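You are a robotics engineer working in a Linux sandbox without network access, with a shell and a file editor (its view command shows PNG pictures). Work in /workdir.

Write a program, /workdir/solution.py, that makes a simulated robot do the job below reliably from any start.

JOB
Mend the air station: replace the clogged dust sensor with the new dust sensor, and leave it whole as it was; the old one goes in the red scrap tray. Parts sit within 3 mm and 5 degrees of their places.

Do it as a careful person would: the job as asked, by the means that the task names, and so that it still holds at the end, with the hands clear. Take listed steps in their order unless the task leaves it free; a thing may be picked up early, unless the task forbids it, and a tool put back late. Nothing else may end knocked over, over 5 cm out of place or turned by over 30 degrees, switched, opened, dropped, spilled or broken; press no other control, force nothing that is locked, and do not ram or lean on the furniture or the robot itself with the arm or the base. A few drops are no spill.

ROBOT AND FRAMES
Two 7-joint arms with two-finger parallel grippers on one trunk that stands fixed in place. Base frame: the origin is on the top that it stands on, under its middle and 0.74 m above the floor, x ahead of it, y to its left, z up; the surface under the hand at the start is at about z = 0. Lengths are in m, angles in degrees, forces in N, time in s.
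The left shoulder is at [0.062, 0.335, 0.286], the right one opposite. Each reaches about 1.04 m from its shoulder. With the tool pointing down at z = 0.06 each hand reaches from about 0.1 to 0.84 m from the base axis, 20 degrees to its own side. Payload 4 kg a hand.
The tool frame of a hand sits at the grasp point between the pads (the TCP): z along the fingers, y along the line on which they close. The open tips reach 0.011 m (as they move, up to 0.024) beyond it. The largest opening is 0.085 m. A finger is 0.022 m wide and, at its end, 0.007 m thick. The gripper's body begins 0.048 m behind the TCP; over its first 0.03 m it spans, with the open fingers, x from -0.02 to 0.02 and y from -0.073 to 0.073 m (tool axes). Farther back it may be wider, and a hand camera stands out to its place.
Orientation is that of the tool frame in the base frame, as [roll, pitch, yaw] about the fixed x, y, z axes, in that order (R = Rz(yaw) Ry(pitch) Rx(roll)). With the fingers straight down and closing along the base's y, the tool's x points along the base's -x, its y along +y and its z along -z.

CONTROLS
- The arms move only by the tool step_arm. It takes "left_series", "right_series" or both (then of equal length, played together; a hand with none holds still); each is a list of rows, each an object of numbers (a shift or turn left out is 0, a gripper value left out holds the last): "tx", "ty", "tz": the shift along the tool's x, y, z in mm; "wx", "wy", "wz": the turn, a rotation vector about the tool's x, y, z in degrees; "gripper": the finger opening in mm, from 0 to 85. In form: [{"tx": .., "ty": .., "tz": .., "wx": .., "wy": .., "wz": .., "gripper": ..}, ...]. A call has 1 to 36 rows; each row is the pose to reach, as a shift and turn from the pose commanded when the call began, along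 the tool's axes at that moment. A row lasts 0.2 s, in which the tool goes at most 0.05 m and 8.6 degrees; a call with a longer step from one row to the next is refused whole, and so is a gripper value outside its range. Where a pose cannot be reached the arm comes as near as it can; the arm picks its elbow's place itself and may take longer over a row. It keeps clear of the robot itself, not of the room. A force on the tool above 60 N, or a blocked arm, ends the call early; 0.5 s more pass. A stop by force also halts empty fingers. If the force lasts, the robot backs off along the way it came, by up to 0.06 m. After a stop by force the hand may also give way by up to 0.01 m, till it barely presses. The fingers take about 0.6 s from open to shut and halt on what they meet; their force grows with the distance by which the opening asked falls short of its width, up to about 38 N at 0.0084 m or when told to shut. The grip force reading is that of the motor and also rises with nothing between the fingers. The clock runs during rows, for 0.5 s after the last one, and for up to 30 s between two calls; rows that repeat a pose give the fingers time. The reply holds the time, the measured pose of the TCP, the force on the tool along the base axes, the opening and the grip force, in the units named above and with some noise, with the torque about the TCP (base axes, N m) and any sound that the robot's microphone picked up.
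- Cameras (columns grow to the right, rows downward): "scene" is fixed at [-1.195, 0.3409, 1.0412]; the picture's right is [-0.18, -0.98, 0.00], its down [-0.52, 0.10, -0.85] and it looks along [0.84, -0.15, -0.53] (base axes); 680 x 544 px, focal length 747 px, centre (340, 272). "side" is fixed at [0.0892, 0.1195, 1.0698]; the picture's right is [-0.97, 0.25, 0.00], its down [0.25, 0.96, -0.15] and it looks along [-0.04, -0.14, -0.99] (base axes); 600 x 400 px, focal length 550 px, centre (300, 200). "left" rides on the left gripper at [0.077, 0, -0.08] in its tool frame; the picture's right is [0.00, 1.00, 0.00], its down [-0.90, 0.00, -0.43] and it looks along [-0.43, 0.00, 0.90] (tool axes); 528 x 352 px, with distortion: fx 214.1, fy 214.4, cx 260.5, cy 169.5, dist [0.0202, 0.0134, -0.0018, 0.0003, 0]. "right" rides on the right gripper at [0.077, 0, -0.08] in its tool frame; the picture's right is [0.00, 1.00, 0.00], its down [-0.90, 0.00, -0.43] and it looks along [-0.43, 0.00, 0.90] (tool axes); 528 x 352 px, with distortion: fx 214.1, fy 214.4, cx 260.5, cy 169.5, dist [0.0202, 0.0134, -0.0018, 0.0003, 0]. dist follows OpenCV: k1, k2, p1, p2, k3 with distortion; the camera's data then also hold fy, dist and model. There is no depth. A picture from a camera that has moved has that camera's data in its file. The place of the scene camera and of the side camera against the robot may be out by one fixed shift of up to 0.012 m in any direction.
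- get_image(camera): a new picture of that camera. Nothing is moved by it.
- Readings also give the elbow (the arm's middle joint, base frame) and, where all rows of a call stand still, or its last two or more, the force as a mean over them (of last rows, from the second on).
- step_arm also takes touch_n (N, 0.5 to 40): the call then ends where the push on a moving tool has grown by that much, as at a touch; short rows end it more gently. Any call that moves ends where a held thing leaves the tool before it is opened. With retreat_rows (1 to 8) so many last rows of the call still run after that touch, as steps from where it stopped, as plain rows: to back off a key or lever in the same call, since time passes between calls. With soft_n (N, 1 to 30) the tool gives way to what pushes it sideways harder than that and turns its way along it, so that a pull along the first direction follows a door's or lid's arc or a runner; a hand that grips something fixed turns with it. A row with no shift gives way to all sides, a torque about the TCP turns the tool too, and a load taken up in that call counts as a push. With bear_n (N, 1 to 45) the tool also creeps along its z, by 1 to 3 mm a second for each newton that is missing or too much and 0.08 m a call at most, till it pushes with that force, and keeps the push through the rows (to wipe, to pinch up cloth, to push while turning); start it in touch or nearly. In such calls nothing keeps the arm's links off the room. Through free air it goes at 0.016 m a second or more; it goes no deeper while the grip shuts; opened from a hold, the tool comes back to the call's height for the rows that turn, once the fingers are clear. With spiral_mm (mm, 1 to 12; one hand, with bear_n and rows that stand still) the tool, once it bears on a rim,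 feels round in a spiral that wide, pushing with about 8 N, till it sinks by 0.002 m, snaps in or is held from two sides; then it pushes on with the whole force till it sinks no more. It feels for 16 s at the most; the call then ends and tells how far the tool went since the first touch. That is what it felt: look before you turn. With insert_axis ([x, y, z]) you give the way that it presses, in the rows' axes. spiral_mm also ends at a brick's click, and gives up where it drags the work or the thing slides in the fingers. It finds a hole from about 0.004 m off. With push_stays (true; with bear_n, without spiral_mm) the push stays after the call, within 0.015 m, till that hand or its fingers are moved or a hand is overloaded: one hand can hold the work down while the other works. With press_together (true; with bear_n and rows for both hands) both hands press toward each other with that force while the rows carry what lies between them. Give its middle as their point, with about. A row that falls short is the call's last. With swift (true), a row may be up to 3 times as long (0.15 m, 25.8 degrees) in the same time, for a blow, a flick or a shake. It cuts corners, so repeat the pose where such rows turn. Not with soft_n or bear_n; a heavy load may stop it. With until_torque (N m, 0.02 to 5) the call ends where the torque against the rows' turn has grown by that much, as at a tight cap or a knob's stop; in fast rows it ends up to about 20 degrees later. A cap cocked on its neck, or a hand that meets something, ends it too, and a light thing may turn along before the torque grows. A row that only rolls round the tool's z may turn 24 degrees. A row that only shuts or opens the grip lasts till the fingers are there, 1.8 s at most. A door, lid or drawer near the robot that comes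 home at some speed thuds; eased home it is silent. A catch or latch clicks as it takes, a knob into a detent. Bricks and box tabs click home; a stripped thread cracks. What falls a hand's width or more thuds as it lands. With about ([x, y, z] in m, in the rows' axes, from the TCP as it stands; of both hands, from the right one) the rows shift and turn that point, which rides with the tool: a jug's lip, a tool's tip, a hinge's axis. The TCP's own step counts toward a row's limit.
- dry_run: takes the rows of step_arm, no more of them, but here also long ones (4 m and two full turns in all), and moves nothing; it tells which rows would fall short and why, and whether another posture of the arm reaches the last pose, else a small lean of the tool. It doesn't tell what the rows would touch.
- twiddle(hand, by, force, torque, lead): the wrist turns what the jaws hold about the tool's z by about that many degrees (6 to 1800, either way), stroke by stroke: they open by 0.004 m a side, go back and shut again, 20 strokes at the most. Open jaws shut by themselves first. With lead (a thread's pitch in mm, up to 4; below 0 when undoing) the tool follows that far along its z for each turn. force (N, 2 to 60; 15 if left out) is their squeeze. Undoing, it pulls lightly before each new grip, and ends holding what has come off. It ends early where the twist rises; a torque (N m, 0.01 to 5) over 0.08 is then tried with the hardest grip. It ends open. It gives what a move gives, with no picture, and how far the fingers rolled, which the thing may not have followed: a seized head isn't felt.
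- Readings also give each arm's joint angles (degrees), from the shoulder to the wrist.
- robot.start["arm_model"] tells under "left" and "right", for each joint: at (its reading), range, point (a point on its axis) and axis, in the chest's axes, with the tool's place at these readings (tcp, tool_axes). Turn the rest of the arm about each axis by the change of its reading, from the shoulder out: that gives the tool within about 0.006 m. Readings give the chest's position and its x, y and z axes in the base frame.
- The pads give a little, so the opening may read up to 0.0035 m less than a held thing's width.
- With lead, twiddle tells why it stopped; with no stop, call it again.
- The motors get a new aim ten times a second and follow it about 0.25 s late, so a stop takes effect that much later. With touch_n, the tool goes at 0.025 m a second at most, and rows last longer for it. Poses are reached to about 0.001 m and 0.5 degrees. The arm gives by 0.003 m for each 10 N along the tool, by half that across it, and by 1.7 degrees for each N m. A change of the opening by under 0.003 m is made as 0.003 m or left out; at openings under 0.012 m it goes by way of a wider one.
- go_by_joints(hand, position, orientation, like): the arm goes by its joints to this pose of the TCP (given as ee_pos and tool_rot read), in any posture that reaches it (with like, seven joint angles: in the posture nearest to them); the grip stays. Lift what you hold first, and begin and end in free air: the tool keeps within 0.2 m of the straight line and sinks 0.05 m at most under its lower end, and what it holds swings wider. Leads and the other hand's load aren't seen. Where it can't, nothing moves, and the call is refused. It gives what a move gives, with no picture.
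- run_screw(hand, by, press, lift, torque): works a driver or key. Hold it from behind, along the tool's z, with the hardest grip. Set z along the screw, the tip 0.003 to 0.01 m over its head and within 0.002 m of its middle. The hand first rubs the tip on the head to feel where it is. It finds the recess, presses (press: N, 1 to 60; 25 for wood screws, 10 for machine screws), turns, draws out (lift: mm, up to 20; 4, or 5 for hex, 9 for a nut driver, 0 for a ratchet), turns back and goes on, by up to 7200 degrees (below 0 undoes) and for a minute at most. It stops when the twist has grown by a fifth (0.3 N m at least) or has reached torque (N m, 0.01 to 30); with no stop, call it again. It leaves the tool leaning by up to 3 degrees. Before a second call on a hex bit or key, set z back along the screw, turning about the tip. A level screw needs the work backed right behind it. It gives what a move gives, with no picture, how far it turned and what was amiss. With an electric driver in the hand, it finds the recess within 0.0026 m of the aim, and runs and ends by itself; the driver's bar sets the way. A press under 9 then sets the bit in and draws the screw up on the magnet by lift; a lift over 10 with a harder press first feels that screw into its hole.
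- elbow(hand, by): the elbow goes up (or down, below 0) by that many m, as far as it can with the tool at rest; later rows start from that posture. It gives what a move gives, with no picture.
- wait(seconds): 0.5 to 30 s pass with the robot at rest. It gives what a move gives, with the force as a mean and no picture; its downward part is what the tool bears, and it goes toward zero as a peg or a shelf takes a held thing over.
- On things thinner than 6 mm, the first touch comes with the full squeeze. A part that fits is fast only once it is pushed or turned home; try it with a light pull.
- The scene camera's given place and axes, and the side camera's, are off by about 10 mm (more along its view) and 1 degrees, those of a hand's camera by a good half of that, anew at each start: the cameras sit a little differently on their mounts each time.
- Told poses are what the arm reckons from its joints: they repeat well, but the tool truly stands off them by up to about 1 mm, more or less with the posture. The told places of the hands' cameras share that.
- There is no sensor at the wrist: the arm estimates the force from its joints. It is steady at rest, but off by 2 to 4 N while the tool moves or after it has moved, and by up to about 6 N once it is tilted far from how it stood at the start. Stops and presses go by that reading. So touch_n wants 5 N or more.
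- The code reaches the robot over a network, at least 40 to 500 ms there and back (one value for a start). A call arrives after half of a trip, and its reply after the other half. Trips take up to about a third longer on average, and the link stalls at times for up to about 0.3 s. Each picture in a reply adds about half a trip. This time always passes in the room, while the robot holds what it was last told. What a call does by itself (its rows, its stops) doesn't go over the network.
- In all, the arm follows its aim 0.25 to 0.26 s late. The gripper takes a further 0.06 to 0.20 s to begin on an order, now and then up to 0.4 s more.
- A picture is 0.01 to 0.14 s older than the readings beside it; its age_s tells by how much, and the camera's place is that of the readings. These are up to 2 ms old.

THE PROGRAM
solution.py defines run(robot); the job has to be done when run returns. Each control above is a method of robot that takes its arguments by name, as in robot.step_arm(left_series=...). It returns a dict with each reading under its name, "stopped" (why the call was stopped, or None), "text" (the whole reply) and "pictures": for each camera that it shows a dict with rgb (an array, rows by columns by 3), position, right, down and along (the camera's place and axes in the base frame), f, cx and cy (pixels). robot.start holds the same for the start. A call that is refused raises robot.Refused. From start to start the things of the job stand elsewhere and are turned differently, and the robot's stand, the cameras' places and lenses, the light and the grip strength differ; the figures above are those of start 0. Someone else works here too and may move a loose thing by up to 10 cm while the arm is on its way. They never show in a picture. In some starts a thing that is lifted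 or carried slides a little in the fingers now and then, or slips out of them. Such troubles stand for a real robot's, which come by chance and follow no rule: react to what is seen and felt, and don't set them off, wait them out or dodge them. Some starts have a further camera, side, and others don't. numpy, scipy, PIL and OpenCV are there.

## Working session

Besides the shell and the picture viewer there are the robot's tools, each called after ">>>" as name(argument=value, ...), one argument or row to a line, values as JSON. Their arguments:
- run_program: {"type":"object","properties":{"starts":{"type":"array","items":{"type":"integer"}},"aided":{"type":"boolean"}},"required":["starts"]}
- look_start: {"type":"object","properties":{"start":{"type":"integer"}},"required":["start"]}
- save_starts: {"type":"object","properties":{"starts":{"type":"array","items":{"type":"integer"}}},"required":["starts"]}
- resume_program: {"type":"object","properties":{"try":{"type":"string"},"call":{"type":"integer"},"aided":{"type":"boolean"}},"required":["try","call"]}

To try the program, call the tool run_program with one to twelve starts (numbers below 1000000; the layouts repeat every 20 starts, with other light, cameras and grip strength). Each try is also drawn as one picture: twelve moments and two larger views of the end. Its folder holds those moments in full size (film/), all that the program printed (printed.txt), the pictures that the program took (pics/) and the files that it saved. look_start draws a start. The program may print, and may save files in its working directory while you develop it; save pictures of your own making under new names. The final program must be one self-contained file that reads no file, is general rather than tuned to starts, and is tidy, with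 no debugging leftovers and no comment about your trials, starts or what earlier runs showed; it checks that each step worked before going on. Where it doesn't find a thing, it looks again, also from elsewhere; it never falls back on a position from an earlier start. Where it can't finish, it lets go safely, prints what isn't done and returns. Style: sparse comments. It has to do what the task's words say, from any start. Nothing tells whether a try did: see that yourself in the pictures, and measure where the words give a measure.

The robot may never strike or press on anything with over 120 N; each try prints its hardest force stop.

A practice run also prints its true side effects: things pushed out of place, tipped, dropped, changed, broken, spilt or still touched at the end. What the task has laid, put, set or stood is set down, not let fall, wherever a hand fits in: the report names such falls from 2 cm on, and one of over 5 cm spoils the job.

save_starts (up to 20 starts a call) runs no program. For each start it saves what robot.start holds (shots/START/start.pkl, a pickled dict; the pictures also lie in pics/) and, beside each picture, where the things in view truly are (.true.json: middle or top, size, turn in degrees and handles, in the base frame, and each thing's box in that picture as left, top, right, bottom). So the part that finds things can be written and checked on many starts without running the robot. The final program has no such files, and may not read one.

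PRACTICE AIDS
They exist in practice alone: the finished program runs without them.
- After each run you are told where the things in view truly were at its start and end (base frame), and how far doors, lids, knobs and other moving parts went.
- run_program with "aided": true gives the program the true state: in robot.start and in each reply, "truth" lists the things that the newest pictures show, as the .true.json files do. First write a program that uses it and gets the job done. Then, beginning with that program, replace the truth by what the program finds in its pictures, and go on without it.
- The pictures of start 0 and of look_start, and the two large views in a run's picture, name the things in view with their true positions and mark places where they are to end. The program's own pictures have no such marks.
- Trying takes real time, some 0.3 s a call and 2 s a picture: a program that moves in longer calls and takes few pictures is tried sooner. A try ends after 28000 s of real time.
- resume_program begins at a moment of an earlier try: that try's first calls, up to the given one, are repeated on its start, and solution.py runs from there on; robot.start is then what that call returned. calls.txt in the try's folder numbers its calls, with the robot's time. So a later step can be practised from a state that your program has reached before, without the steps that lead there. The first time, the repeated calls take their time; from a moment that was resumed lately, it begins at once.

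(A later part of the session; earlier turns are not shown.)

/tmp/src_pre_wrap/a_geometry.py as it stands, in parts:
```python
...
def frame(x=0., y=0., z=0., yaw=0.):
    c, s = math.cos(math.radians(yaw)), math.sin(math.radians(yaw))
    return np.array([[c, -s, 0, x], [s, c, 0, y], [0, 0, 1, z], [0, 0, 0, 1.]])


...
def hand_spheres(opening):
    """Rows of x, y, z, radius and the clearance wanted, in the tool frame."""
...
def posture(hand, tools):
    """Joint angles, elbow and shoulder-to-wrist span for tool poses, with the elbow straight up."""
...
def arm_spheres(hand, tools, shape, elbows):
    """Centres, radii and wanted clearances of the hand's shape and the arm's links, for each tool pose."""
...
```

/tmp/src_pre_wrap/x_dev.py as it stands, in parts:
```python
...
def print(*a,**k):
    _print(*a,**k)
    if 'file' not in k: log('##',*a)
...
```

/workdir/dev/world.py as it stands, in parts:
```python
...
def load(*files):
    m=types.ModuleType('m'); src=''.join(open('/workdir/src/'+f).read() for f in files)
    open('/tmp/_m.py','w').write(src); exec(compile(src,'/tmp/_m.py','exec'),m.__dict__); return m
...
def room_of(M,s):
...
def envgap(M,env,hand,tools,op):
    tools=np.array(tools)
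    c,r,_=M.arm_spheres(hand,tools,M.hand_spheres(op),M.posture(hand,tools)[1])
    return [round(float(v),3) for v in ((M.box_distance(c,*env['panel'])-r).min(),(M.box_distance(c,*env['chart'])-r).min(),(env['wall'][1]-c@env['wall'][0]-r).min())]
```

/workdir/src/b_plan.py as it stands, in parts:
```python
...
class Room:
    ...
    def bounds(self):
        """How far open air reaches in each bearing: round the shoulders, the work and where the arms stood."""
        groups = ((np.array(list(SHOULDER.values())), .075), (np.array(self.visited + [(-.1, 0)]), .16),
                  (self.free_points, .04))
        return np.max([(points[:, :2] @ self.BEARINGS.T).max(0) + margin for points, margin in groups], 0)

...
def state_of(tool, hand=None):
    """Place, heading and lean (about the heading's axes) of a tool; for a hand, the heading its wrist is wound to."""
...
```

```bash
cd /workdir && cat src/e_job.py
```

```text
# ---------------------------------------------------------------- the job

class Job:
    STEPS, TROUBLES = 120, 24
    NUDGES = ((0, 0), (0, 0), (1, 0), (-1, 0), (0, 1), (0, -1), (1, 1), (-1, -1), (1, -1), (-1, 1), (2, 0), (-2, 0))
    VANTAGES = ((.25, 0), (.12, -.15), (.12, .15), (.38, -.15), (.38, .15), (.25, -.28), (.25, .28), (.48, 0))
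    SIDES = (((-95, -75, -55), .08), ((-10, 10), .17), ((95, 75, 55), .08), ((-35, -25), .06), ((35, 25), .06))

    def __init__(self, robot):
        self.room = Room([robot.start[hand + key] for hand in HANDS for key in ("_ee_pos", "_elbow")])
        self.arms = Arms(robot, self.room)
        self.eyes = Eyes(self.arms, self.room)
        self.calibrated = set()
        self.vantages = itertools.cycle(self.VANTAGES)
        self.grasp = None
        self.failed_grasps, self.failed_holds, self.relays, self.dragged = [], [], [], []

    # -- looking

    def watch_from(self, hand, tools, target):
        """Take the hand to the handiest pose, turned like one of tools, that shows target."""
        views, effort = (np.concatenate(part) for part in zip(*(view_poses(tool, target) for tool in tools)))
        cost = effort + self.room.cost(hand, views, self.arms.shape(hand), self.arms.solids())
        cost += 60 * self.arms.holds(hand) * (views[:, 2, 3] - views[:, 2, 3].min())
        if cost.min() > BARRED:
            return False
        self.arms.go(hand, views[cost.argmin()])
        return True

    def overlook(self, hand, target, height, turns=(-30, 0, 30), leans=(0, -12, -24)):
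        toward = target[:2] - SHOULDER[hand][:2]
        heading = math.degrees(math.atan2(toward[1], toward[0]))
        tools = [frame(z=height) @ pointing_down(heading + turn, lean) for turn in turns for lean in leans]
        try:
            return self.watch_from(hand, tools, target)
        except NoWay:
            return False

    def see(self, hand, name=None, may_hide=False):
        """Look, closely at the named thing; tell whether everything is where it was thought to be."""
        changes = self.eyes.changes
        seen = self.eyes.look(hand, [name] if name else [])
        if name and name not in seen and not may_hide:
            self.eyes.lose(name)
            raise Trouble(f"the {LABEL[name]} is not to be seen where it was")
        return self.eyes.changes == changes

    def survey(self):
        for hand in HANDS:
            self.eyes.look(hand, SIZE)
        for hand in HANDS:
            if self.overlook(hand, np.array([.25, 0, 0]), .24, leans=(-12,)):
                self.eyes.look(hand, SIZE)

    def look_round(self, hand):
        """Chart more of the table, from another place each time."""
        if self.overlook(hand, np.array([*next(self.vantages), 0]), .19, (-40, 0, 40)):
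            self.eyes.look(hand)

    def search(self, name):
        """Look for a thing round where it was last, then all over the table."""
        views = []
        if name not in self.eyes.unseen:
            last = self.room.pose[name][:3, 3]
            hands = sorted(HANDS, key=lambda hand: np.linalg.norm(self.arms.tool(hand)[:3, 3] - last))
            views = [(hand, last, height, turns) for hand in hands
                     for height, turns in ((.06, range(-90, 91, 30)), (.15, (-70, -40)), (.15, (70, 40)))]
        views += [(hand, np.array([x, y, 0]), .19, (-40, 0, 40)) for x, y in self.VANTAGES for hand in HANDS]
        for hand, target, height, turns in views:
            if self.overlook(hand, target, height, turns):
                self.arms.fingers(hand, .085)
                if name in self.eyes.look(hand, [name]):
                    return
        raise Stuck(f"the {LABEL[name]} is nowhere to be found")

    def calibrate(self, hand):
        """Learn how the hand's camera sits from views of the station from several sides."""
        self.eyes.distrust(hand)
        for turns, height in self.SIDES:
            station = self.room.pose["base"][:3, 3]
            if self.eyes.unsure(hand) > .00105 and self.overlook(hand, station, height, turns, (0, -12, 12)):
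                self.see(hand, "base")
        self.calibrated.add(hand)

    # -- choosing

    def goals(self, name, destination):
        """The poses in which a thing may end on the base or in the tray."""
        anchor, pose = self.room.pose[destination], self.room.pose[name]
        if destination == "tray":
            lie = levelled(pose).T
            floor = TRAY_FLOOR - SIZE["tray"][2] / 2
            return [anchor @ frame(z=floor + half_height(name, lie), yaw=yaw) @ lie for yaw in range(0, 360, 30)]
        seats = [anchor @ frame(z=SEAT[name], yaw=yaw) for yaw in (0, 180)]
        return seats if name == "new" else seats[:1]

    def plan_goal(self, grasp, destination):
        if destination is None:
            return best_spot(self.room, grasp)
        return best_goal(self.room, grasp, self.goals(grasp.name, destination))

    def mistrust(self, grasp):
        return 5 * sum((other.hand, other.name) == (grasp.hand, grasp.name)
                       and np.linalg.norm(offset(other.tool, grasp.tool)[3:]) < .2 for other in self.failed_grasps)

    def plan_transfer(self, name, destination):
        """The cheapest grasp that serves both for taking and for putting, as (cost, grasp)."""
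        best, pose = (BARRED, None), self.room.pose[name]
        options = grasps(self.room, name, name not in self.eyes.on and (destination != "base" or tilt_of(pose) > 3))
        for grasp in options:
            grasp.cost += 1.5 * (grasp.hand not in self.calibrated) + self.mistrust(grasp)

        def at_least(grasp):
            return grasp.cost + (0 if destination else (ways_down(grasp, pose) or [(BARRED,)])[0][0])

        for grasp in sorted(options, key=at_least)[:60 if destination else 14]:
            if at_least(grasp) + .3 < best[0]:
                cost = grasp.cost + self.plan_goal(grasp, destination)[0]
                best = min(best, (cost, grasp), key=lambda option: option[0])
        return best

    # -- taking

    def reach(self, grasp):
        """Look at the thing and come down round it; tell whether all was still as the grasp was planned for."""
        arms, room, hand, name = self.arms, self.room, grasp.hand, grasp.name
        changes, self.grasp = self.eyes.changes, grasp
        if hand not in self.calibrated:
            self.calibrate(hand)
        if self.eyes.changes != changes:
            return False
        arms.fingers(hand, grasp.approach)
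        if self.watch_from(hand, [room.pose[name] @ grasp.tool], room.pose[name][:3, 3]) and not self.see(hand, name):
            return False
        arms.go(hand, backed(room.pose[name] @ grasp.tool, .045), 0)
        if not self.see(hand, name):
            return False
        target = room.pose[name] @ grasp.tool
        arms.straight(hand, backed(target, .034))
        if arms.feel(hand, target, .003) and arms.tool(hand)[2, 3] > target[2, 3] + .003:
            raise Trouble(f"the fingers met something above the {LABEL[name]}")
        return True

    def close_on(self, grasp):
        self.arms.fingers(grasp.hand, 0)
        if abs(self.arms.opening(grasp.hand) - grasp.width + .001) > .004:
            raise Trouble(f"the fingers did not close on the {LABEL[grasp.name]}")

    def take_up(self, grasp, destination):
        self.arms.load = Load(grasp, destination)
        self.eyes.detach(grasp.name)

    def lift(self):
        """Raise the load just clear of what it lay on."""
        arms, hand = self.arms, self.arms.load.hand
        clear = OVER_STATION if self.over_station(arms.load.name, .004) else OVER_TABLE
        if arms.load_bottom() < clear - .012:
            arms.rise(hand, .008, .002)
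        if arms.load_bottom() < clear - .002:
            arms.rise(hand, clear - arms.load_bottom(), .008)

    def over_station(self, name, margin):
        points = place(self.room.pose[name], load_spheres(name, np.eye(4))[:, :3])
        return box_distance(points, self.room.pose["base"], SIZE["base"] + [0, 0, 1]).min() < margin

    def transfer(self, name, destination):
        """Take a thing to the base, to the tray or (None) to a free spot on the table."""
        if quarter_turns(name, self.room.pose[name]) or destination == "base" and tilt_of(self.room.pose[name]) > 8:
            destination = None
        cost, grasp = self.plan_transfer(name, destination)
        if cost > 8 and destination and (grasp is None or self.relays.count(name) < 2):
            relay_cost, relay = self.plan_transfer(name, None)
            if relay_cost + 3 < cost:
                grasp, destination = relay, None
                self.relays.append(name)
        log("transfer", name, destination, round(cost, 1), grasp and (grasp.hand, grasp.width, round(180 - tilt_of(grasp.tool))))
        if grasp is None:
            self.drag(name)
        elif self.reach(grasp):
            self.close_on(grasp)
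            self.take_up(grasp, destination)

    def drag(self, name):
        """Draw a part that leaves no room for the fingers into the open, with their tips on its top."""
        arms = self.arms
        shift, ways = drags(self.room, name)
        log("drag", name, shift, ways and (ways[0].hand, ways[0].cost))
        self.dragged.append(name)
        if self.dragged.count(name) > 10:
            raise Stuck(f"found no way to take the {LABEL[name]}")
        if not ways or name in self.eyes.on:
            self.eyes.lose(name)
            raise Trouble(f"there is no room for the fingers at the {LABEL[name]}")
        way = min(ways, key=lambda way: way.cost + self.mistrust(way))
        if self.reach(way):
            arms.feel(way.hand, raised(arms.tool(way.hand), -.008), .001)
            arms.shift_up(way.hand, -.001)
            arms.follow(way.hand, line(arms.tool(way.hand), frame(*shift) @ arms.tool(way.hand), .002))
            self.room.pose[name] = frame(*shift) @ self.room.pose[name]
            self.eyes.jostle(name, 4, 4)
            arms.rise(way.hand, .06)
            arms.fingers(way.hand, .085)
            self.grasp = None
            self.eyes.confirm(way.hand, name)

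    # -- putting

    def put(self):
        """Bring the load to where it is meant to go; after two failures, to a free spot on the table."""
        load = self.arms.load
        hand, name = load.hand, load.name
        destination = load.destinations.pop() if load.destinations else None
        self.lift()
        if self.over_station(name, .004):
            self.eyes.look_at_load()
            self.lift()
        for _ in range(5):
            cost, goal = self.plan_goal(load.grasp(), destination)
            if cost > BARRED:
                self.look_round(OTHER[hand])
                raise Trouble(f"found no way to put the {LABEL[name]} down")
            local = goal if destination is None else np.linalg.inv(self.room.pose[destination]) @ goal
            if self.hover(local, destination):
                break
        else:
            raise Trouble(f"found no steady place for the {LABEL[name]}")
        if destination == "base":
            self.seat(local)
        else:
            self.set_down(hand)
        self.let_go(destination, self.aim_at(local, destination))

    def aim_at(self, local, destination):
        return local if destination is None else self.room.pose[destination] @ local

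    def tool_for(self, local, destination):
        return self.aim_at(local, destination) @ np.linalg.inv(self.arms.load.pose)

    def hover(self, local, destination):
        """Carry the load over its goal; tell whether the goal is still good."""
        arms, load, goal = self.arms, self.arms.load, self.aim_at(local, destination)
        rise = (OVER_STATION if destination == "base" else OVER_TABLE) - goal[2, 3] + half_height(load.name, goal)
        if self.watch_from(load.hand, [raised(self.tool_for(local, destination), rise - .05)], goal[:3, 3]):
            if not self.see(load.hand, destination):
                return False
        arms.go(load.hand, raised(self.tool_for(local, destination), rise))
        return self.see(load.hand, destination if destination == "base" else None, load.name == "hood")

    def set_down(self, hand):
        """Lower the load straight down until it bears."""
        arms, name = self.arms, self.arms.load.name
        if not arms.feel(hand, raised(arms.tool(hand), .016 - arms.load_bottom()), .003):
            arms.feel(hand, raised(arms.tool(hand), -.03), .001)
        log("set down", name, round(arms.load_bottom(), 4))
        if arms.load_bottom() > .014:
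            raise Trouble(f"the {LABEL[name]} met something on its way down")

    def seat(self, local):
        """Lower the load into its place on the base, trying a little to each side if it lands on a rim."""
        arms, hand, name = self.arms, self.arms.load.hand, self.arms.load.name
        rim, play = {"hood": (.003, .0032), "bar": (.011, .002), "new": (.006, .0019)}[name]
        if not self.eyes.load_seen:
            raise Trouble(f"cannot see how the {LABEL[name]} sits in the fingers")
        for dx, dy in self.NUDGES:
            target = self.tool_for(local @ frame(.0008 * dx, .0008 * dy), "base")
            arms.straight(hand, raised(target, max(arms.tool(hand)[2, 3] - target[2, 3], rim + .005)), .002)
            close = arms.tool(hand)[2, 3] < target[2, 3] + rim + .011
            if close or not arms.feel(hand, raised(target, rim + .008), .003):
                arms.feel(hand, raised(target, -.01), .001)
            self.eyes.look_at_load()
            miss = offset(self.aim_at(local, "base"), self.room.pose[name])
            log("seat", name, dx, dy, np.round(1000 * miss[:3], 1), np.round(np.degrees(miss[3:]), 1), round(1000 * (arms.tool(hand)[2, 3] - target[2, 3]), 1), arms.lift_force(hand), self.eyes.load_seen)
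            if miss[2] < play and np.linalg.norm(miss[:2]) < .003 and (name != "hood" or self.push_home(hand)):
                return
            arms.rise(hand, max(rim - miss[2], 0) + .008, .002)
            self.lift()
            if not self.see(hand, "base"):
                break
        raise Trouble(f"the {LABEL[name]} would not go into its place")

    def push_home(self, hand):
        """Press the hood down until its catches are heard to take."""
        arms = self.arms
        for _ in range(8):
            if not arms.latched and arms.lift_force(hand) < 42:
                arms.shift_up(hand, -.003)
        log("push", arms.lift_force(hand), arms.latched)
        arms.shift_up(hand, max(arms.lift_force(hand), 0) / 3500, .002)
        return arms.latched

    def let_go(self, destination, goal):
        """Open the fingers, draw back and see that the thing lies as it should."""
        arms, load = self.arms, self.arms.load
        arms.load = None
        arms.fingers(load.hand, load.grasp().release)
        if destination != "base":
            goal = frame(*(self.room.pose[load.name] - goal)[:2, 3]) @ goal
        self.eyes.attach(load.name, destination, goal)
        arms.straight(load.hand, backed(arms.tool(load.hand), .045), .01)
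        self.eyes.confirm(load.hand, load.name)
        self.grasp = None

    # -- the hood

    def open_station(self):
        """Hold the base down with one hand and pull the hood off with the other."""
        arms, room = self.arms, self.room
        plans = sorted(plan_opening(room), key=lambda plan: plan[0] + sum(
            8 * (hand == plan[1].hand and np.linalg.norm(spot - plan[2][2]) < .02) for hand, spot in self.failed_holds))
        if not plans:
            raise Stuck("found no way to get both hands to the station")
        grasp = plans[0][1]
        puller, holder = grasp.hand, OTHER[grasp.hand]
        grasp.approach = grasp.width + .012
        if not self.reach(grasp):
            return
        self.close_on(grasp)
        for cost, _, (press, opening, point, _) in (plan for plan in plans if plan[1] is grasp):
            log("open", round(cost, 1), grasp.hand, opening, point)
            self.failed_holds.append((puller, point))
            target = room.pose["base"] @ press
            ready, *_, over, _ = hold_approach(target)
            shape = hand_spheres(opening)
            way = route(room, holder, arms.tool(holder), ready, shape, room.solids(), arms.spheres(puller), .10)
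            if way and cost < plans[0][0] + 10:
                break
        else:
            raise NoWay("no free way for the holding hand")
        arms.fingers(holder, opening)
        arms.travel(holder, way)
        try:
            arms.feel(holder, over, .004)
            arms.check_arrival(holder, over)
            self.hold_down(holder, target)
            self.pull(grasp)
        finally:
            if apart(arms.tool(holder), over) < .006:
                arms.straight(holder, over)
            arms.straight(holder, ready)
        self.failed_holds.pop()
        self.take_up(grasp, None)
        arms.make_room(puller, [arms.tool(puller), raised(arms.tool(puller), .1)], .16)

    def hold_down(self, holder, target):
        arms = self.arms
        idle = arms.lift_force(holder)
        touched = arms.feel(holder, raised(target, -.012), .0012)
        log("hold", touched, round(arms.tool(holder)[2, 3] - target[2, 3], 4), arms.lift_force(holder))
        if not touched or not -.006 < arms.tool(holder)[2, 3] - target[2, 3] < .003:
            raise Trouble("the holding hand missed the base's ledge")
        for _ in range(4):
            if arms.lift_force(holder) - idle < 7:
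                arms.shift_up(holder, -.004, .002)

    def pull(self, grasp):
        """Draw the hood up until its catches are heard to let go, or it has risen without stirring the base."""
        arms, hand = self.arms, grasp.hand
        start, press = arms.tool(hand), arms.lift_force(OTHER[hand])
        for _ in range(5):
            arms.shift_up(hand, .003)
            log("pull", round(arms.tool(hand)[2, 3] - start[2, 3], 4), arms.lift_force(hand), arms.lift_force(OTHER[hand]), arms.latched)
            if not arms.latched:
                return
        if arms.tool(hand)[2, 3] < start[2, 3] + .012 or abs(arms.lift_force(OTHER[hand]) - press) > 1.5:
            arms.feel(hand, start, .001)
            raise Trouble("the hood did not come off")
        arms.latched = False

    # -- the order of things

    def left_to_do(self):
        on = self.eyes.on
        goals = ((on.get("old") == "tray", "the clogged sensor is not in the scrap tray"),
                 (on.get("new") == "base", "the new sensor is not in its socket"),
                 (on.get("bar") == "base", "the clamp bar is not on its posts"),
                 (on.get("hood") == "base" and self.arms.latched, "the hood is not snapped on"))
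        return [words for done, words in goals if not done]

    def advance(self):
        """Do the next thing that the state of the work calls for; tell whether the job is done."""
        eyes, on = self.eyes, self.eyes.on
        missing = [name for name in SIZE if name in eyes.missing]
        in_the_way = [name for name in SEAT if name not in on and not missing and self.over_station(name, 0)]
        if self.arms.load:
            self.put()
        elif missing:
            self.search(missing[0])
        elif not self.left_to_do():
            return self.inspect()
        elif in_the_way:
            self.transfer(in_the_way[0], "tray" if in_the_way[0] == "old" else None)
        elif "old" not in on:
            self.transfer("old", "tray")
        elif on.get("hood") == "base":
            self.open_station()
        elif on.get("new") != "base" and on.get("bar") == "base":
            self.transfer("bar", None)
        elif on["old"] == "base":
            self.transfer("old", "tray")
        else:
            self.transfer(next(name for name in ("new", "bar", "hood") if on.get(name) != "base"), "base")
        return False

    def inspect(self):
        """Look the finished work over from above, which also leaves the hands clear of it."""
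        hand = self.eyes.hand
        for name in ("old", "hood"):
            target = self.room.pose[name][:3, 3]
            for hand in (hand, OTHER[hand]):
                if self.overlook(hand, target, .12, range(-90, 91, 30)):
                    self.eyes.confirm(hand, name)
                    break
        return not self.left_to_do() and not self.eyes.missing

    def recover(self, trouble):
        """Get the hands free and see how things stand."""
        arms, eyes = self.arms, self.eyes
        if self.grasp and not isinstance(trouble, Slipped):
            self.failed_grasps.append(self.grasp)
        grasp, self.grasp = self.grasp, None
        if arms.load and arms.opening(arms.load.hand) < arms.load.width - .005:
            name, arms.load = arms.load.name, None
            eyes.lose(name)
        if arms.load:
            self.lift()
        for hand in HANDS:
            if not arms.holds(hand) and arms.tip_height(hand) < .065:
                if grasp and grasp.hand == hand and arms.opening(hand) > .003:
                    arms.fingers(hand, min(max(grasp.approach, arms.opening(hand) + .004), .085))
                arms.straight(hand, backed(arms.tool(hand), .075 - arms.tip_height(hand)), .006)
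        if grasp and not arms.load:
            arms.fingers(grasp.hand, .085)
            eyes.look(grasp.hand, [grasp.name])

    def give_up(self):
        """Set down whatever is held, gently, and lift the hands."""
        arms = self.arms
        with contextlib.suppress(Trouble):
            if arms.load:
                arms.feel(arms.load.hand, raised(arms.tool(arms.load.hand), -arms.load_bottom() - .01), .002)
        grasp, arms.load = arms.load.grasp() if arms.load else self.grasp, None
        with contextlib.suppress(Trouble):
            if grasp and .003 < arms.opening(grasp.hand) < grasp.release:
                arms.fingers(grasp.hand, grasp.release)
        for hand in HANDS:
            with contextlib.suppress(Trouble):
                if arms.tool(hand)[2, 3] < .12:
                    arms.straight(hand, backed(arms.tool(hand), .12 - arms.tool(hand)[2, 3]), .008)

    def run(self):
        step, troubles = self.survey, 0
        for _ in range(self.STEPS):
            try:
                if step():
                    print("The air station is mended.")
                    return
                step = self.advance
            except (Trouble, ArithmeticError, LookupError, ValueError) as trouble:
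                print(f"Trouble: {trouble}.")
                troubles += 1
                if isinstance(trouble, Stuck) or troubles > self.TROUBLES:
                    break
                step = functools.partial(self.recover, trouble)
        self.give_up()
        print("Not done: " + "; ".join(self.left_to_do() or ["the last look did not bear the work out"]) + ".")


def run(robot):
    Job(robot).run()
```

```bash
cd /workdir && cat src/a_geometry.py; cat dev/world.py; cat dev/probe.py
```

```text
"""Mend the air station: swap the clogged dust sensor for the new one and close it up again."""
import contextlib
import functools
import itertools
import math
import re

import cv2
import numpy as np
from scipy.ndimage import distance_transform_edt, map_coordinates
from scipy.spatial.transform import Rotation

HANDS = ("left", "right")
OTHER = {"left": "right", "right": "left"}
LABEL = {"base": "station", "hood": "hood", "bar": "clamp bar", "old": "clogged sensor",
         "new": "new sensor", "tray": "scrap tray"}

# Every thing's frame is at the middle of its box, x along its length.
SIZE = {"base": np.array([.132, .080, .012]), "hood": np.array([.101, .057, .040]),
        "bar": np.array([.082, .016, .010]), "old": np.array([.044, .034, .022]),
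        "new": np.array([.044, .034, .022]), "tray": np.array([.090, .072, .022])}
SEAT = {"hood": .026, "bar": .036, "old": .020, "new": .020}
TIP_HEIGHT = {"hood": .016, "bar": .0016, "old": .009, "new": .009}
POST_X, POST_TOP, TRAY_FLOOR = .033, .048, .004
OVER_TABLE, OVER_STATION = .043, .061

SHOULDER = {"left": np.array([.06, .33, .2858]), "right": np.array([.06, -.33, .2858])}
JOINT_SIGN = {"left": np.array([-1, 1, 1, 1, 1, 1, 1]), "right": np.array([1, 1, -1, 1, -1, 1, -1])}
UPPER_ARM, FOREARM, WRIST = .4208, .3143, .3095
BARRED = 100.
STATE_SCALE = np.array([5, 5, 8, .2, .3, .3])


# ---------------------------------------------------------------- geometry

def frame(x=0., y=0., z=0., yaw=0.):
    c, s = math.cos(math.radians(yaw)), math.sin(math.radians(yaw))
    return np.array([[c, -s, 0, x], [s, c, 0, y], [0, 0, 1, z], [0, 0, 0, 1.]])


def pointing_down(heading, lean=0.):
    """Fingers down, the camera toward the heading and the wrist leaning that way."""
    c, s = math.cos(math.radians(lean)), math.sin(math.radians(lean))
    return frame(yaw=heading) @ np.array([[c, 0, -s, 0], [0, -1, 0, 0], [-s, 0, -c, 0], [0, 0, 0, 1.]])


def motion(vector):
    """The transform of a shift and a rotation vector."""
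    pose = np.eye(4)
    pose[:3, :3] = cv2.Rodrigues(np.array(vector[3:], float))[0]
    pose[:3, 3] = vector[:3]
    return pose


def offset(a, b):
    """Shift and rotation vector that lead from a to b, in a's axes."""
    step = np.linalg.inv(a) @ b
    return np.r_[step[:3, 3], Rotation.from_matrix(step[:3, :3]).as_rotvec()]


def place(pose, points):
    return points @ np.swapaxes(pose[..., :3, :3], -1, -2) + pose[..., None, :3, 3]


def raised(pose, height):
    return frame(z=height) @ pose


def yaw_of(pose):
    return math.degrees(math.atan2(pose[1, 0], pose[0, 0]))


def tilt_of(pose):
    return math.degrees(math.acos(np.clip(pose[2, 2], -1, 1)))


def wrap(angle, period=360.):
    return (angle + period / 2) % period - period / 2


def apart(a, b):
    return float(np.linalg.norm(a[:2, 3] - b[:2, 3]))


def half_height(name, pose):
    return float(np.abs(pose[2, :3]) @ SIZE[name]) / 2


def tipped(axis, angle):
    return motion(np.r_[0, 0, 0, math.radians(angle) * np.eye(3)[axis]])


def levelled(pose):
    """The turn, within a thing, to axes whose z is the one of its own that points most nearly up."""
    k = np.abs(pose[2, :3]).argmax()
    z, x = np.sign(pose[2, k]) * np.eye(3)[k], np.eye(3)[2 if k == 0 else 0]
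    turn = np.eye(4)
    turn[:3, :3] = np.array([x, np.cross(z, x), z]).T
    return turn


def quarter_turns(name, pose):
    """How many quarter turns a thing lies from the way up that the job needs."""
    turns = round(tilt_of(levelled(pose)) / 90)
    return {"old": 0, "bar": turns % 2}.get(name, turns)


def resting_axis(name, pose):
    """The axis of the face onto which a thing tips from this attitude; the hood is top-heavy."""
    centre = np.array([0, 0, .014 * (name == "hood")])
    return (np.abs(pose[2, :3]) / (SIZE[name] / 2 + np.sign(pose[2, :3]) * centre)).argmax()


def box_distance(points, pose, size):
    out = np.abs((points - pose[:3, 3]) @ pose[:3, :3]) - np.asarray(size) / 2
    return np.linalg.norm(np.maximum(out, 0), axis=-1) + np.minimum(out.max(-1), 0)


def solids_of(name, pose):
    """The boxes that a thing is made of."""
    if name == "base":
        parts = [((0, 0, 0), SIZE[name]), ((0, 0, .0075), (.094, .050, .003)), ((0, 0, .012), (.052, .042, .006))]
        parts += [((s * POST_X, 0, .024), (.006, .006, .036)) for s in (-1, 1)]
    elif name == "tray":
        parts = [((s * .0425, 0, 0), (.005, .072, .022)) for s in (-1, 1)]
        parts += [((0, s * .0335, 0), (.090, .005, .022)) for s in (-1, 1)]
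    else:
        parts = [((0, 0, 0), SIZE[name])]
    return [(pose @ frame(*centre), np.array(size)) for centre, size in parts]


# ---------------------------------------------------------------- the robot's shape

def tip_depth(opening):
    """How far the finger tips reach beyond the TCP."""
    return math.sqrt(.057 ** 2 - (opening / 2 - .0052) ** 2) - .0321


def lowest_tip(tool, opening):
    tips = [(x, y, tip_depth(opening)) for x in (-.011, .011) for y in (-opening / 2 - .007, opening / 2 + .007)]
    return place(tool, np.array(tips))[..., 2].min(-1)


def backed(tool, distance):
    """The tool drawn back by distance, as steeply as its pads' plane allows."""
    across = tool[..., :3, 1]
    way = np.array([0, 0, 1]) - across[..., 2:] * across
    tool = tool.copy()
    tool[..., :3, 3] += distance * way / np.linalg.norm(way, axis=-1, keepdims=True)
    return tool


def hand_spheres(opening):
    """Rows of x, y, z, radius and the clearance wanted, in the tool frame."""
    tip, half = 1000 * tip_depth(opening), 500 * opening
    rows = []
    for s in (-1, 1):
        rows += [(x, s * (half + y), tip - z, 0, 4) for z in (0, 9, 19, 30) for x in (-11, 11) for y in (0, 7)]
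        rows += [(0, s * (half + 3.5), tip - 3.5, 3.5, 4)]
        rows += [(x, s * (half + r), tip - z, r, 4) for x in (-4.5, 4.5) for z, r in ((10, 5), (20, 6.5), (32, 6.5))]
        rows += [(0, s * (half + 9), tip - 42, 11, 4), (0, s * (half + 14), tip - 55, 16, 6)]
        rows += [(0, s * (42 + .35 * half), z, 19, 10) for z in (-62, -85)]
        rows += [(0, s * 20, -69, 22, 8), (0, s * 20, -92, 24, 10), (55, s * 20, -155, 32, 15)]
    rows += [(-40, 0, -103, 24, 12), (83, 0, -100, 22, 15), (52, 0, -108, 20, 12)]
    rows += [(0, 0, z, 42, 15) for z in (-120, -155)] + [(0, 0, z, 48, 25) for z in (-200, -255, -310)]
    return np.array(rows) / 1000


def load_spheres(name, in_hand):
    """Points over the underside and the top rim of a held thing."""
    size = SIZE[name]
    grid = [np.linspace(-s / 2, s / 2, math.ceil(s / .022) + 1) for s in size]
    points = place(in_hand, np.array(list(itertools.product(*grid))))
    return np.c_[points, np.zeros(len(points)), np.full(len(points), .012)]


def posture(hand, tools):
    """Joint angles, elbow and shoulder-to-wrist span for tool poses, with the elbow straight up."""
    span = tools[:, :3, 3] - WRIST * tools[:, :3, 2] - SHOULDER[hand]
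    reach = np.linalg.norm(span, axis=1)
    swing = np.arctan2(span[:, 1], span[:, 0])
    bend = np.arccos(np.clip((reach ** 2 - UPPER_ARM ** 2 - FOREARM ** 2) / (2 * UPPER_ARM * FOREARM), -1, 1))
    lean = np.arccos(span[:, 2] / reach) - np.arctan2(FOREARM * np.sin(bend), UPPER_ARM + FOREARM * np.cos(bend))

    def link(angle):
        return np.stack([np.sin(angle) * np.cos(swing), np.sin(angle) * np.sin(swing), np.cos(angle)], 1)

    across = np.stack([-np.sin(swing), np.cos(swing), 0 * swing], 1)
    axes = np.stack([link(lean + bend + np.pi / 2), across, link(lean + bend)], 1)
    m = axes @ (tools[:, :3, :3] * [-1, -1, 1])
    twists = np.abs([np.arctan2(m[:, 1, 2], m[:, 0, 2]), np.arctan2(m[:, 2, 1], -m[:, 2, 0])])
    side = np.where((twists.T / [130, 155]).max(1) < ((np.pi - twists.T) / [130, 155]).max(1), 1, -1)
    joints = np.stack([swing, lean, 0 * swing, bend, np.arctan2(side * m[:, 1, 2], side * m[:, 0, 2]),
                       side * np.arccos(np.clip(m[:, 2, 2], -1, 1)),
                       np.arctan2(side * m[:, 2, 1], -side * m[:, 2, 0])], 1)
    return np.degrees(joints) * JOINT_SIGN[hand], SHOULDER[hand] + UPPER_ARM * link(lean), reach


def arm_spheres(hand, tools, shape, elbows):
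    """Centres, radii and wanted clearances of the hand's shape and the arm's links, for each tool pose."""
    wrists = (tools[:, :3, 3] - WRIST * tools[:, :3, 2])[:, None]
    elbows = elbows[:, None]
    share = np.linspace(.2, 1, 5)[:, None]
    links = [wrists + share * (elbows - wrists), elbows + share[:4] * (SHOULDER[hand] - elbows)]
    centres = np.concatenate([place(tools, shape[:, :3])] + links, 1)
    return centres, np.r_[shape[:, 3], np.full(9, .055)], np.r_[shape[:, 4], np.full(9, .03)]


def trunk_distance(hand, points):
    """Distance to the mast and to the other arm's column."""
    def column(centre, radius, height):
        out = np.linalg.norm(points[..., :2] - centre[:2], axis=-1) - radius
        over = points[..., 2] - height
        return np.hypot(np.maximum(out, 0), np.maximum(over, 0)) + np.minimum(np.maximum(out, over), 0)

    foot, along = np.array([0, 0, .115]), np.array([-.26, 0, .966])
    run = np.maximum((points - foot) @ along, 0)[..., None]
    pole = np.linalg.norm(points - foot - run * along, axis=-1) - .024
    plate = box_distance(points, frame(-.025, 0, .1025), (.19, .058, .027))
    return np.minimum.reduce([pole, plate, column(np.zeros(2), .053, .045), column(np.zeros(2), .045, .09),
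                              column(SHOULDER[OTHER[hand]], .055, .34)])


def crowding(gap, wanted):
    """Cost of clearances (last axis) that fall short of what is wanted."""
    short = np.clip(1 - gap / wanted, 0, None).max(-1)
    return 3 * short ** 2 + BARRED * np.clip((short - .8) * 10, 0, None)


def overshoot(value, easy, limit):
    part = np.clip((value - easy) / (limit - easy), 0, None)
    return 2 * part ** 2 + BARRED * np.clip((part - 1) * 10, 0, None)
import json,pickle,numpy as np,sys,types
def load(*files):
    m=types.ModuleType('m'); src=''.join(open('/workdir/src/'+f).read() for f in files)
    open('/tmp/_m.py','w').write(src); exec(compile(src,'/tmp/_m.py','exec'),m.__dict__); return m
NAMES={'air station base':'base','air station hood':'hood','clamp bar':'bar','clogged dust sensor':'old','new dust sensor':'new','scrap tray':'tray'}
def truth(s):
    T={}
    for c in ('scene','side','left','right'):
        for t in json.load(open(f'/workdir/shots/{s}/pics/000_{c}.true.json'))['things']: T[t['name']]=t
    return T,pickle.load(open(f'/workdir/shots/{s}/start.pkl','rb'))
def room_of(M,s):
    T,d=truth(s)
    r=M.Room([d[h+k] for h in M.HANDS for k in ('_ee_pos','_elbow')])
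    for k,n in NAMES.items():
        if k in T: r.pose[n]=M.frame(*T[k]['centre'],T[k]['yaw'])
    r.pose['base'][2,3]=.006
    r.visited=[r.pose[n][:2,3] for n in ('base','new','tray')]
    sw=np.array(T['orange power switch']['centre']); A=s not in (3,4,6,8,11,13,14,16)
    yaw=45 if A else 90
    u=np.array([np.cos(np.radians(yaw)),np.sin(np.radians(yaw)),0]); n=np.array([u[1],-u[0],0])
    panel=(M.frame(*(sw+u*.09)[:2],.045,yaw),np.array([.56,.11,.09]))
    chart=(M.frame(*(sw+u*.086+n*.202)[:2],.187,yaw),np.array([.42,.125,.374]))
    wall=(n,(sw@n)+.264)
    P=r.cell_points(); P[...,2]=.01
    cov=(M.box_distance(P,*panel)<0)|(M.box_distance(P,*chart)<0)|(P@n>wall[1])
    leads=M.box_distance(P,M.frame(*(sw+u*.1-n*.15)[:2],.01,yaw),(.56,.17,.02))<0
    r.note_table(~cov&~leads,cov)
    return r,dict(panel=panel,chart=chart,wall=wall),d
def envgap(M,env,hand,tools,op):
    tools=np.array(tools)
    c,r,_=M.arm_spheres(hand,tools,M.hand_spheres(op),M.posture(hand,tools)[1])
    return [round(float(v),3) for v in ((M.box_distance(c,*env['panel'])-r).min(),(M.box_distance(c,*env['chart'])-r).min(),(env['wall'][1]-c@env['wall'][0]-r).min())]
import pickle
def run(robot):
    s=robot.start
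    print(s.get('text'))
    for cam in ('scene','side','left','right'):
        try: robot.get_image(camera=cam)
        except Exception as e: print(cam,e)
```

```bash
cd /workdir && ls runs | tail -20; ls runs/040_start31401 runs/042_start31401 runs/042_start31401/pics; cat runs/042_start31401/printed.txt; sed -n 150,185p runs/040_start31401/calls.txt | cut -c1-260; cat runs/040_start31401/printed.txt
```

```text
039_start2048
039_start2061
039_start2063
039_start2077
039_start802
039_start810
040_start31400
040_start31401
040_start31402
040_start31403
040_start31404
040_start31405
040_start31406
040_start31407
040_start31408
040_start31409
041_start31400
041_start31401
041_start31403
042_start31401
runs/040_start31401:
calls.txt
film
film.png
pics
printed.txt
solution.py

runs/042_start31401:
calls.txt
film
film.png
pics
printed.txt
solution.py

runs/042_start31401/pics:
203_scene.json
203_scene.png
204_side.json
204_side.png
205_left.json
205_left.png
206_right.json
206_right.png
time: 304.3
left_ee_pos: [0.0155, -0.0994, 0.0846]
left_tool_rot: [-179.9, 15.7, -68.7]
left_wrist_force: [-1.1, 1.4, 1.3]
left_moment: [-0.25, -0.17, -0.06]
left_opening: 0.0505
left_gripper_force: 0.1
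left_joint angles: [86.5, 42.3, -8.2, 91.7, -1.0, 60.8, -23.9]
left_elbow: [0.0831, 0.048, 0.5979]
right_ee_pos: [0.1905, -0.3961, 0.2116]
right_tool_rot: [174.4, -6.9, -35.8]
right_wrist_force: [-0.2, -0.6, 1.8]
right_moment: [0.21, -0.09, -0.05]
right_opening: 0.0499
right_gripper_force: 0.0
right_joint angles: [-26.5, -21.1, -10.0, 141.5, 4.9, 54.7, -21.8]
right_elbow: [-0.0792, -0.2671, 0.678]
chest position: [-0.0, -0.0001, 0.2858]
chest axes: [[1.0, 0.0, 0.0], [0.0, 1.0, 0.0], [0.0, 0.0, 1.0]]
stops so far: 1, the hardest at 66 N
stopped (right hand): the force on the tool passed its limit at 66 N (the readings are from after the stop); the commanded pose is now the measured one
150 272.3 s go_by_joints
151 272.6 s get_image
152 275.0 s go_by_joints
153 276.5 s go_by_joints
154 276.8 s get_image
155 278.6 s step_arm
156 280.0 s step_arm
157 281.7 s go_by_joints
158 284.5 s go_by_joints
159 287.7 s go_by_joints
160 288.7 s go_by_joints
161 290.4 s go_by_joints
162 291.8 s go_by_joints
163 295.4 s step_arm
164 297.0 s step_arm
165 297.4 s get_image
166 299.7 s go_by_joints
167 302.2 s go_by_joints
168 304.3 s go_by_joints
169 305.8 s go_by_joints
170 307.6 s step_arm
171 308.7 s elbow
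172 309.9 s step_arm
173 311.3 s step_arm
174 312.7 s step_arm
175 313.0 s get_image
176 314.9 s step_arm
177 316.9 s step_arm
178 317.2 s get_image
179 320.9 s go_by_joints
180 323.0 s go_by_joints
181 324.4 s go_by_joints
182 325.8 s step_arm
183 326.1 s get_image
184 327.5 s step_arm
185 330.7 s step_arm
Trouble: the right hand was held up on its way.
Trouble: the new sensor left the fingers.
The air station is mended.
```

```bash
cd /workdir && sed -n 155,200p runs/040_start31400/calls.txt | cut -c1-260; cat runs/040_start31400/printed.txt; cat dev/mock.py
```

```text
155 255.6 s step_arm
156 256.8 s go_by_joints
157 257.8 s go_by_joints
158 261.2 s step_arm
159 261.4 s get_image
160 262.9 s step_arm
161 263.1 s get_image
162 264.2 s step_arm
163 267.3 s step_arm
164 269.1 s step_arm
165 270.5 s step_arm
166 272.1 s step_arm
167 296.0 s step_arm
168 296.9 s elbow
169 297.8 s step_arm
170 299.4 s step_arm
171 300.4 s elbow
172 323.0 s step_arm
173 323.9 s elbow
174 324.8 s step_arm
175 326.3 s step_arm
176 327.2 s elbow
177 352.0 s step_arm
178 353.2 s step_arm
179 354.2 s elbow
180 355.1 s step_arm
181 356.5 s step_arm
182 357.4 s elbow
183 382.5 s step_arm
184 383.9 s step_arm
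185 385.2 s elbow
186 386.1 s step_arm
187 387.3 s step_arm
188 388.3 s elbow
189 390.3 s go_by_joints
190 391.6 s step_arm
191 393.3 s step_arm
192 394.9 s step_arm
193 396.1 s elbow
194 397.8 s step_arm
195 398.0 s get_image
196 400.4 s step_arm
197 401.8 s elbow
198 401.9 s get_image
199 404.9 s step_arm
200 409.5 s step_arm
Trouble: the left hand was held up on its way.
Trouble: the left hand was held up on its way.
Trouble: the left hand was held up on its way.
Trouble: the left hand was held up on its way.
Trouble: the new sensor left the fingers.
The air station is mended.
import sys,time; sys.path.insert(0,'/workdir/dev')
from world import *
from scipy.spatial.transform import Rotation as Rot
class Mock:
    class Refused(Exception): pass
    def __init__(s,M,layout,seed=None):
        s.M=M; r,s.env,d=room_of(M,layout); s.room=r; s.P=dict(r.pose)
        if seed is not None:
            g=np.random.default_rng(seed)
            for _ in range(500):
                Q={n:M.frame(*g.uniform(-.05,.05,2))@s.P[n]@M.frame(yaw=g.uniform(-180,180) if n!='base' else g.uniform(-25,25)) for n in ('base','new','tray')}
                ok=True
                for n,p in Q.items():
                    pts=M.place(p,M.load_spheres(n,np.eye(4))[:,:3])
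                    ok&=M.trunk_distance('left',pts).min()>.025 and M.trunk_distance('right',pts).min()>.025 and M.box_distance(pts,*s.env['panel']).min()>.03 and p[0,3]>.05
                    for m,q in Q.items():
                        if m!=n: ok&=M.box_distance(pts,q,M.SIZE[m]).min()>.025
                if ok: s.P.update(Q); break
        for n in ('hood','bar','old'): s.P[n]=s.P['base']@M.frame(z=M.SEAT[n])
        s.T={}; s.w={h:.085 for h in M.HANDS}; s.held=None; s.t=0; s.gap=np.ones(3); s.calls=0; s.popped=False; s.self=1
        for h in M.HANDS:
            s.T[h]=M.frame(*d[h+'_ee_pos']); s.T[h][:3,:3]=Rot.from_euler('xyz',d[h+'_tool_rot'],degrees=True).as_matrix()
        s.start=s.reply(); s.top=0
        for h in M.HANDS: s.start[h+'_elbow']=d[h+'_elbow']
    def reply(s,stopped=None,heard=None,f=0):
        M=s.M; r=dict(stopped=stopped,heard=heard,time=s.t); s.calls+=1
        for h in M.HANDS:
            q,e,_=M.posture(h,s.T[h][None])
            r.update({h+'_ee_pos':s.T[h][:3,3].tolist(),h+'_tool_rot':Rot.from_matrix(s.T[h][:3,:3]).as_euler('xyz',degrees=True).tolist(),h+'_opening':s.w[h],h+'_elbow':e[0].tolist(),h+'_joint angles':q[0].tolist(),h+'_wrist_force':[0,0,f]})
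        return r
    def go_by_joints(s,hand,position,orientation,like):
        T=s.M.frame(*position); T[:3,:3]=Rot.from_euler('xyz',orientation,degrees=True).as_matrix(); s.T[hand]=T; s.t+=2
        s.note(hand,T); return s.reply()
    def where(s):
        fr=sys._getframe(2); n=[]
        while fr: n.append(fr.f_code.co_name); fr=fr.f_back
        return '<'.join(x for x in n if x not in('step_arm','go_by_joints','call','follow','travel','go','run','<module>','advance','watch_from'))
    def note(s,h,T):
        g=envgap(s.M,s.env,h,[T],s.w[h]); s.why=getattr(s,'why',{})
        for i in range(3):
            if g[i]<s.gap[i]: s.gap[i]=g[i]; s.why[i]=(h,s.where(),np.round(T[:3,3],2).tolist())
    def elbow(s,hand,by): return s.reply()
    def wait(s,seconds): return s.reply()
    def step_arm(s,touch_n=None,**kw):
        M=s.M; h=[k for k in kw if k.endswith('_series')][0][:-7]; rows=kw[h+'_series']; T0=s.T[h]; assert 1<=len(rows)<=36
        heard=None; s.t+=.5
        for r in rows:
            T=T0@M.motion(np.r_[[r.get(k,0)/1000 for k in('tx','ty','tz')],np.radians([r.get(k,0) for k in('wx','wy','wz')])])
            d=M.offset(s.T[h],T); s.t+=.2
            if np.linalg.norm(d[:3])>.05 or np.linalg.norm(d[3:])>np.radians(8.6): raise s.Refused('step %s'%d)
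            if 'gripper' in r:
                g=r['gripper']/1000
                if s.held and s.held[0]==h and g>s.w[h]: s.held=None
                if g<.005 and T[2,3]<.09 and not s.held:
                    c=[(np.linalg.norm(s.P[n][:3,3]-(T@[0,0,.015,1])[:3])-(.02 if n=='hood' else 0),n) for n in ('hood','bar','old','new')]
                    if min(c)[0]<.03:
                        n=min(c)[1]; s.held=(h,n,np.linalg.inv(T)@s.P[n]); g=float(np.abs(s.held[2][1,:3])@M.SIZE[n])
                s.w[h]=g
            if s.held and s.held[0]==h:
                n=s.held[1]; p=T@s.held[2]; floor=M.SIZE[n][2]/2
                if M.apart(p,s.P['base'])<.01: floor=M.SEAT[n]+.006
                if M.apart(p,s.P['tray'])<.03: floor+=.004
                if n=='hood' and not s.popped and p[2,3]>floor+.003: s.popped=True; heard='pop'
                if p[2,3]<floor-1e-4:
                    s.T[h]=M.raised(T,floor-p[2,3]); s.P[n]=s.T[h]@s.held[2]
                    if touch_n: return s.reply('touch',f=7)
                    if n=='hood': heard='snap'
                    continue
                s.P[n]=p
                if p[2,3]-M.SIZE[n][2]/2>s.top: s.top=p[2,3]-M.SIZE[n][2]/2; s.topwhy=(n,s.where())
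            else:
                tips=M.place(T,(lambda a:a[(a[:,3]==0)&(a[:,2]>a[:,2].max()-1e-6),:3])(M.hand_spheres(s.w[h]))); low=tips[:,2].min()
                if M.apart(T,s.P['base'])<.1 and low<.012 and M.box_distance(tips,s.P['base'],M.SIZE['base']).min()<0:
                    s.T[h]=M.raised(T,.012-low)
                    if touch_n: return s.reply('touch',f=7)
                    continue
            s.T[h]=T
            if s.t>4: s.note(h,T)
        return s.reply(heard=heard)
EYES='''
def log(*a):
    if VERB: print(*a)
VERB=False
class Eyes(Eyes):
    n=0
    def snap(s,hand): s.n+=1; s.hand=hand
    def unsure(s,hand):
        s.u=getattr(s,'u',{}); s.u[hand]=s.u.get(hand,0)+1; return .002 if s.u[hand]<4 else 0
    def chart_table(s):
        if s.n<6: s.room.note_table(s.arms.robot.room.bare,s.arms.robot.room.covered)
    def check_load(s): s.load_seen=True
    def check(s,name,closely):
        P=s.arms.robot.P
        if name in s.unseen: s.room.visited.append(tuple(P[name][:2,3]))
        for n in s.group(name): s.room.pose[n]=P[n].copy(); s.missing.discard(n); s.unseen.discard(n)
        return True
    def confirm(s,hand,name): s.look(hand,[name])
'''
if __name__=='__main__':
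    import traceback
    M=load('a_geometry.py','b_plan.py','c_vision.py','c_z_eyes.py','d_arms.py','e_job.py'); exec(EYES,M.__dict__)
    args=[a for a in sys.argv[1:] if a!='-v']; M.VERB='-v' in sys.argv
    for a in args:
        L,*seed=a.split(':'); R=Mock(M,int(L),int(seed[0]) if seed else None); t=time.time(); err=''
        J=M.Job(R)
        try: J.run()
        except M.Trouble as e:
            err=str(e)+' @'+'/'.join(f.name for f in traceback.extract_tb(e.__traceback__)[2:])
        print(a,'cpu %.0f'%(time.time()-t),'t %.0f'%R.t,'calls',R.calls,'pics',J.eyes.n,'env',R.gap,'top %.3f'%R.top,err,[R.why[i] for i in range(3) if R.gap[i]<.02],R.topwhy if R.top>.065 else '',flush=True)
```

```bash
cd /workdir && export OMP_NUM_THREADS=1 OPENBLAS_NUM_THREADS=1 && cat > /tmp/a.py <<'E'
import sys; sys.path.insert(0,'dev')
from world import *
from scipy.spatial.transform import Rotation as Rot
M=load('a_geometry.py','b_plan.py')
r,env,d=room_of(M,1)
print(env)
T=M.frame(0.1905, -0.3961, 0.2116); T[:3,:3]=Rot.from_euler('xyz',[174.4,-6.9,-35.8],degrees=True).as_matrix()
print(envgap(M,env,'right',[T],.05))
print(M.posture('right',T[None]))
c,rad,_=M.arm_spheres('right',T[None],M.hand_spheres(.05),np.array([[-0.0792, -0.2671, 0.678]]))
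print(((c[0,:,:2]@r.BEARINGS.T-r.bounds()).max(-1)+rad).max())
print(M.state_of(T,'right'))
for s in range(20):
    r,env,d=room_of(M,s)
    print(s,np.round(env['wall'][0],2),round(env['wall'][1],3), 'bounds there',round(r.bounds()[np.argmax(r.BEARINGS@env['wall'][0][:2])],3), np.round(d['right_ee_pos'],2), np.round(d['left_ee_pos'],2), np.round(r.visited,2).tolist())
E
python /tmp/a.py
```

```text
{'panel': (array([[ 0.70710678, -0.70710678,  0.        ,  0.56963961],
       [ 0.70710678,  0.70710678,  0.        ,  0.30563961],
       [ 0.        ,  0.        ,  1.        ,  0.045     ],
       [ 0.        ,  0.        ,  0.        ,  1.        ]]), array([0.56, 0.11, 0.09])), 'chart': (array([[ 0.70710678, -0.70710678,  0.        ,  0.70964675],
       [ 0.70710678,  0.70710678,  0.        ,  0.15997561],
       [ 0.        ,  0.        ,  1.        ,  0.187     ],
       [ 0.        ,  0.        ,  0.        ,  1.        ]]), array([0.42 , 0.125, 0.374])), 'wall': (array([ 0.70710678, -0.70710678,  0.        ]), np.float64(0.4506761902332485))}
[0.472, 0.475, -0.054]
(array([[ -9.58767539, -20.83920999,   0.        , 141.79750304,
          9.78029869,  55.7173585 , -31.83379726]]), array([[-0.08760718, -0.30506677,  0.67907229]]), array([0.26075547]))
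0.15399338439266433
[ 0.1905     -0.3961      0.2116     -0.63072488 -0.09726488 -0.12061892]
0 [ 0.71 -0.71  0.  ] 0.45 bounds there 0.351 [0.37 0.05 0.28] [0.41 0.48 0.33] [[0.12, 0.15], [0.07, -0.07], [0.19, -0.02]]
1 [ 0.71 -0.71  0.  ] 0.451 bounds there 0.351 [0.37 0.06 0.25] [0.42 0.62 0.27] [[0.14, 0.16], [0.09, -0.06], [0.22, -0.01]]
2 [ 0.71 -0.71  0.  ] 0.5 bounds there 0.432 [ 0.45 -0.11  0.28] [0.56 0.42 0.26] [[0.26, 0.1], [0.16, -0.06], [0.3, -0.04]]
3 [ 1. -0.  0.] 0.7 bounds there 0.577 [ 0.46 -0.28  0.25] [0.37 0.08 0.34] [[0.25, -0.02], [0.16, -0.14], [0.42, -0.07]]
4 [ 1. -0.  0.] 0.7 bounds there 0.63 [ 0.45 -0.3   0.31] [0.37 0.08 0.33] [[0.21, -0.05], [0.47, -0.13], [0.35, -0.01]]
5 [ 0.71 -0.71  0.  ] 0.5 bounds there 0.484 [ 0.54 -0.09  0.25] [0.43 0.33 0.32] [[0.21, 0.12], [0.14, -0.06], [0.3, -0.04]]
6 [ 1. -0.  0.] 0.7 bounds there 0.588 [ 0.5  -0.22  0.27] [0.43 0.17 0.3 ] [[0.21, 0.01], [0.43, -0.04], [0.38, -0.15]]
7 [ 0.71 -0.71  0.  ] 0.5 bounds there 0.393 [ 0.46 -0.04  0.26] [0.42 0.35 0.29] [[0.27, 0.11], [0.22, -0.04], [0.34, 0.02]]
8 [ 1. -0.  0.] 0.7 bounds there 0.531 [ 0.42 -0.34  0.27] [0.46 0.05 0.28] [[0.21, -0.07], [0.31, 0.05], [0.37, -0.19]]
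9 [ 0.71 -0.71  0.  ] 0.4 bounds there 0.351 [0.37 0.07 0.34] [0.43 0.45 0.34] [[0.24, 0.19], [0.05, 0.13], [0.2, 0.02]]
10 [ 0.71 -0.71  0.  ] 0.5 bounds there 0.387 [ 0.46 -0.03  0.25] [0.4  0.36 0.31] [[0.32, 0.09], [0.15, 0.2], [0.24, -0.06]]
11 [ 1. -0.  0.] 0.7 bounds there 0.582 [ 0.44 -0.45  0.28] [0.54 0.05 0.33] [[0.24, -0.12], [0.27, 0.06], [0.39, -0.2]]
12 [ 0.71 -0.71  0.  ] 0.5 bounds there 0.381 [ 0.38 -0.01  0.27] [0.44 0.46 0.26] [[0.19, 0.14], [0.32, 0.03], [0.26, -0.06]]
13 [ 1. -0.  0.] 0.7 bounds there 0.55 [ 0.46 -0.29  0.31] [0.37 0.08 0.34] [[0.38, 0.01], [0.18, -0.16], [0.39, -0.17]]
14 [ 1. -0.  0.] 0.7 bounds there 0.6 [ 0.51 -0.42  0.33] [0.45 0.09 0.26] [[0.32, -0.04], [0.24, -0.22], [0.44, -0.11]]
15 [ 0.71 -0.71  0.  ] 0.5 bounds there 0.38 [ 0.37 -0.03  0.29] [0.5  0.55 0.27] [[0.21, 0.14], [0.17, -0.01], [0.26, -0.05]]
16 [ 1. -0.  0.] 0.7 bounds there 0.587 [ 0.49 -0.23  0.25] [0.43 0.17 0.3 ] [[0.28, -0.01], [0.41, 0.05], [0.43, -0.16]]
17 [ 0.71 -0.71  0.  ] 0.5 bounds there 0.357 [ 0.38 -0.03  0.28] [0.51 0.51 0.3 ] [[0.18, 0.12], [0.14, -0.06], [0.31, 0.03]]
18 [ 0.71 -0.71  0.  ] 0.5 bounds there 0.357 [ 0.37 -0.06  0.34] [0.38 0.27 0.31] [[0.33, 0.07], [0.08, 0.07], [0.22, -0.06]]
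19 [ 0.71 -0.71  0.  ] 0.5 bounds there 0.365 [ 0.37 -0.04  0.33] [0.51 0.56 0.25] [[0.22, 0.11], [0.14, 0.01], [0.33, 0.04]]
```

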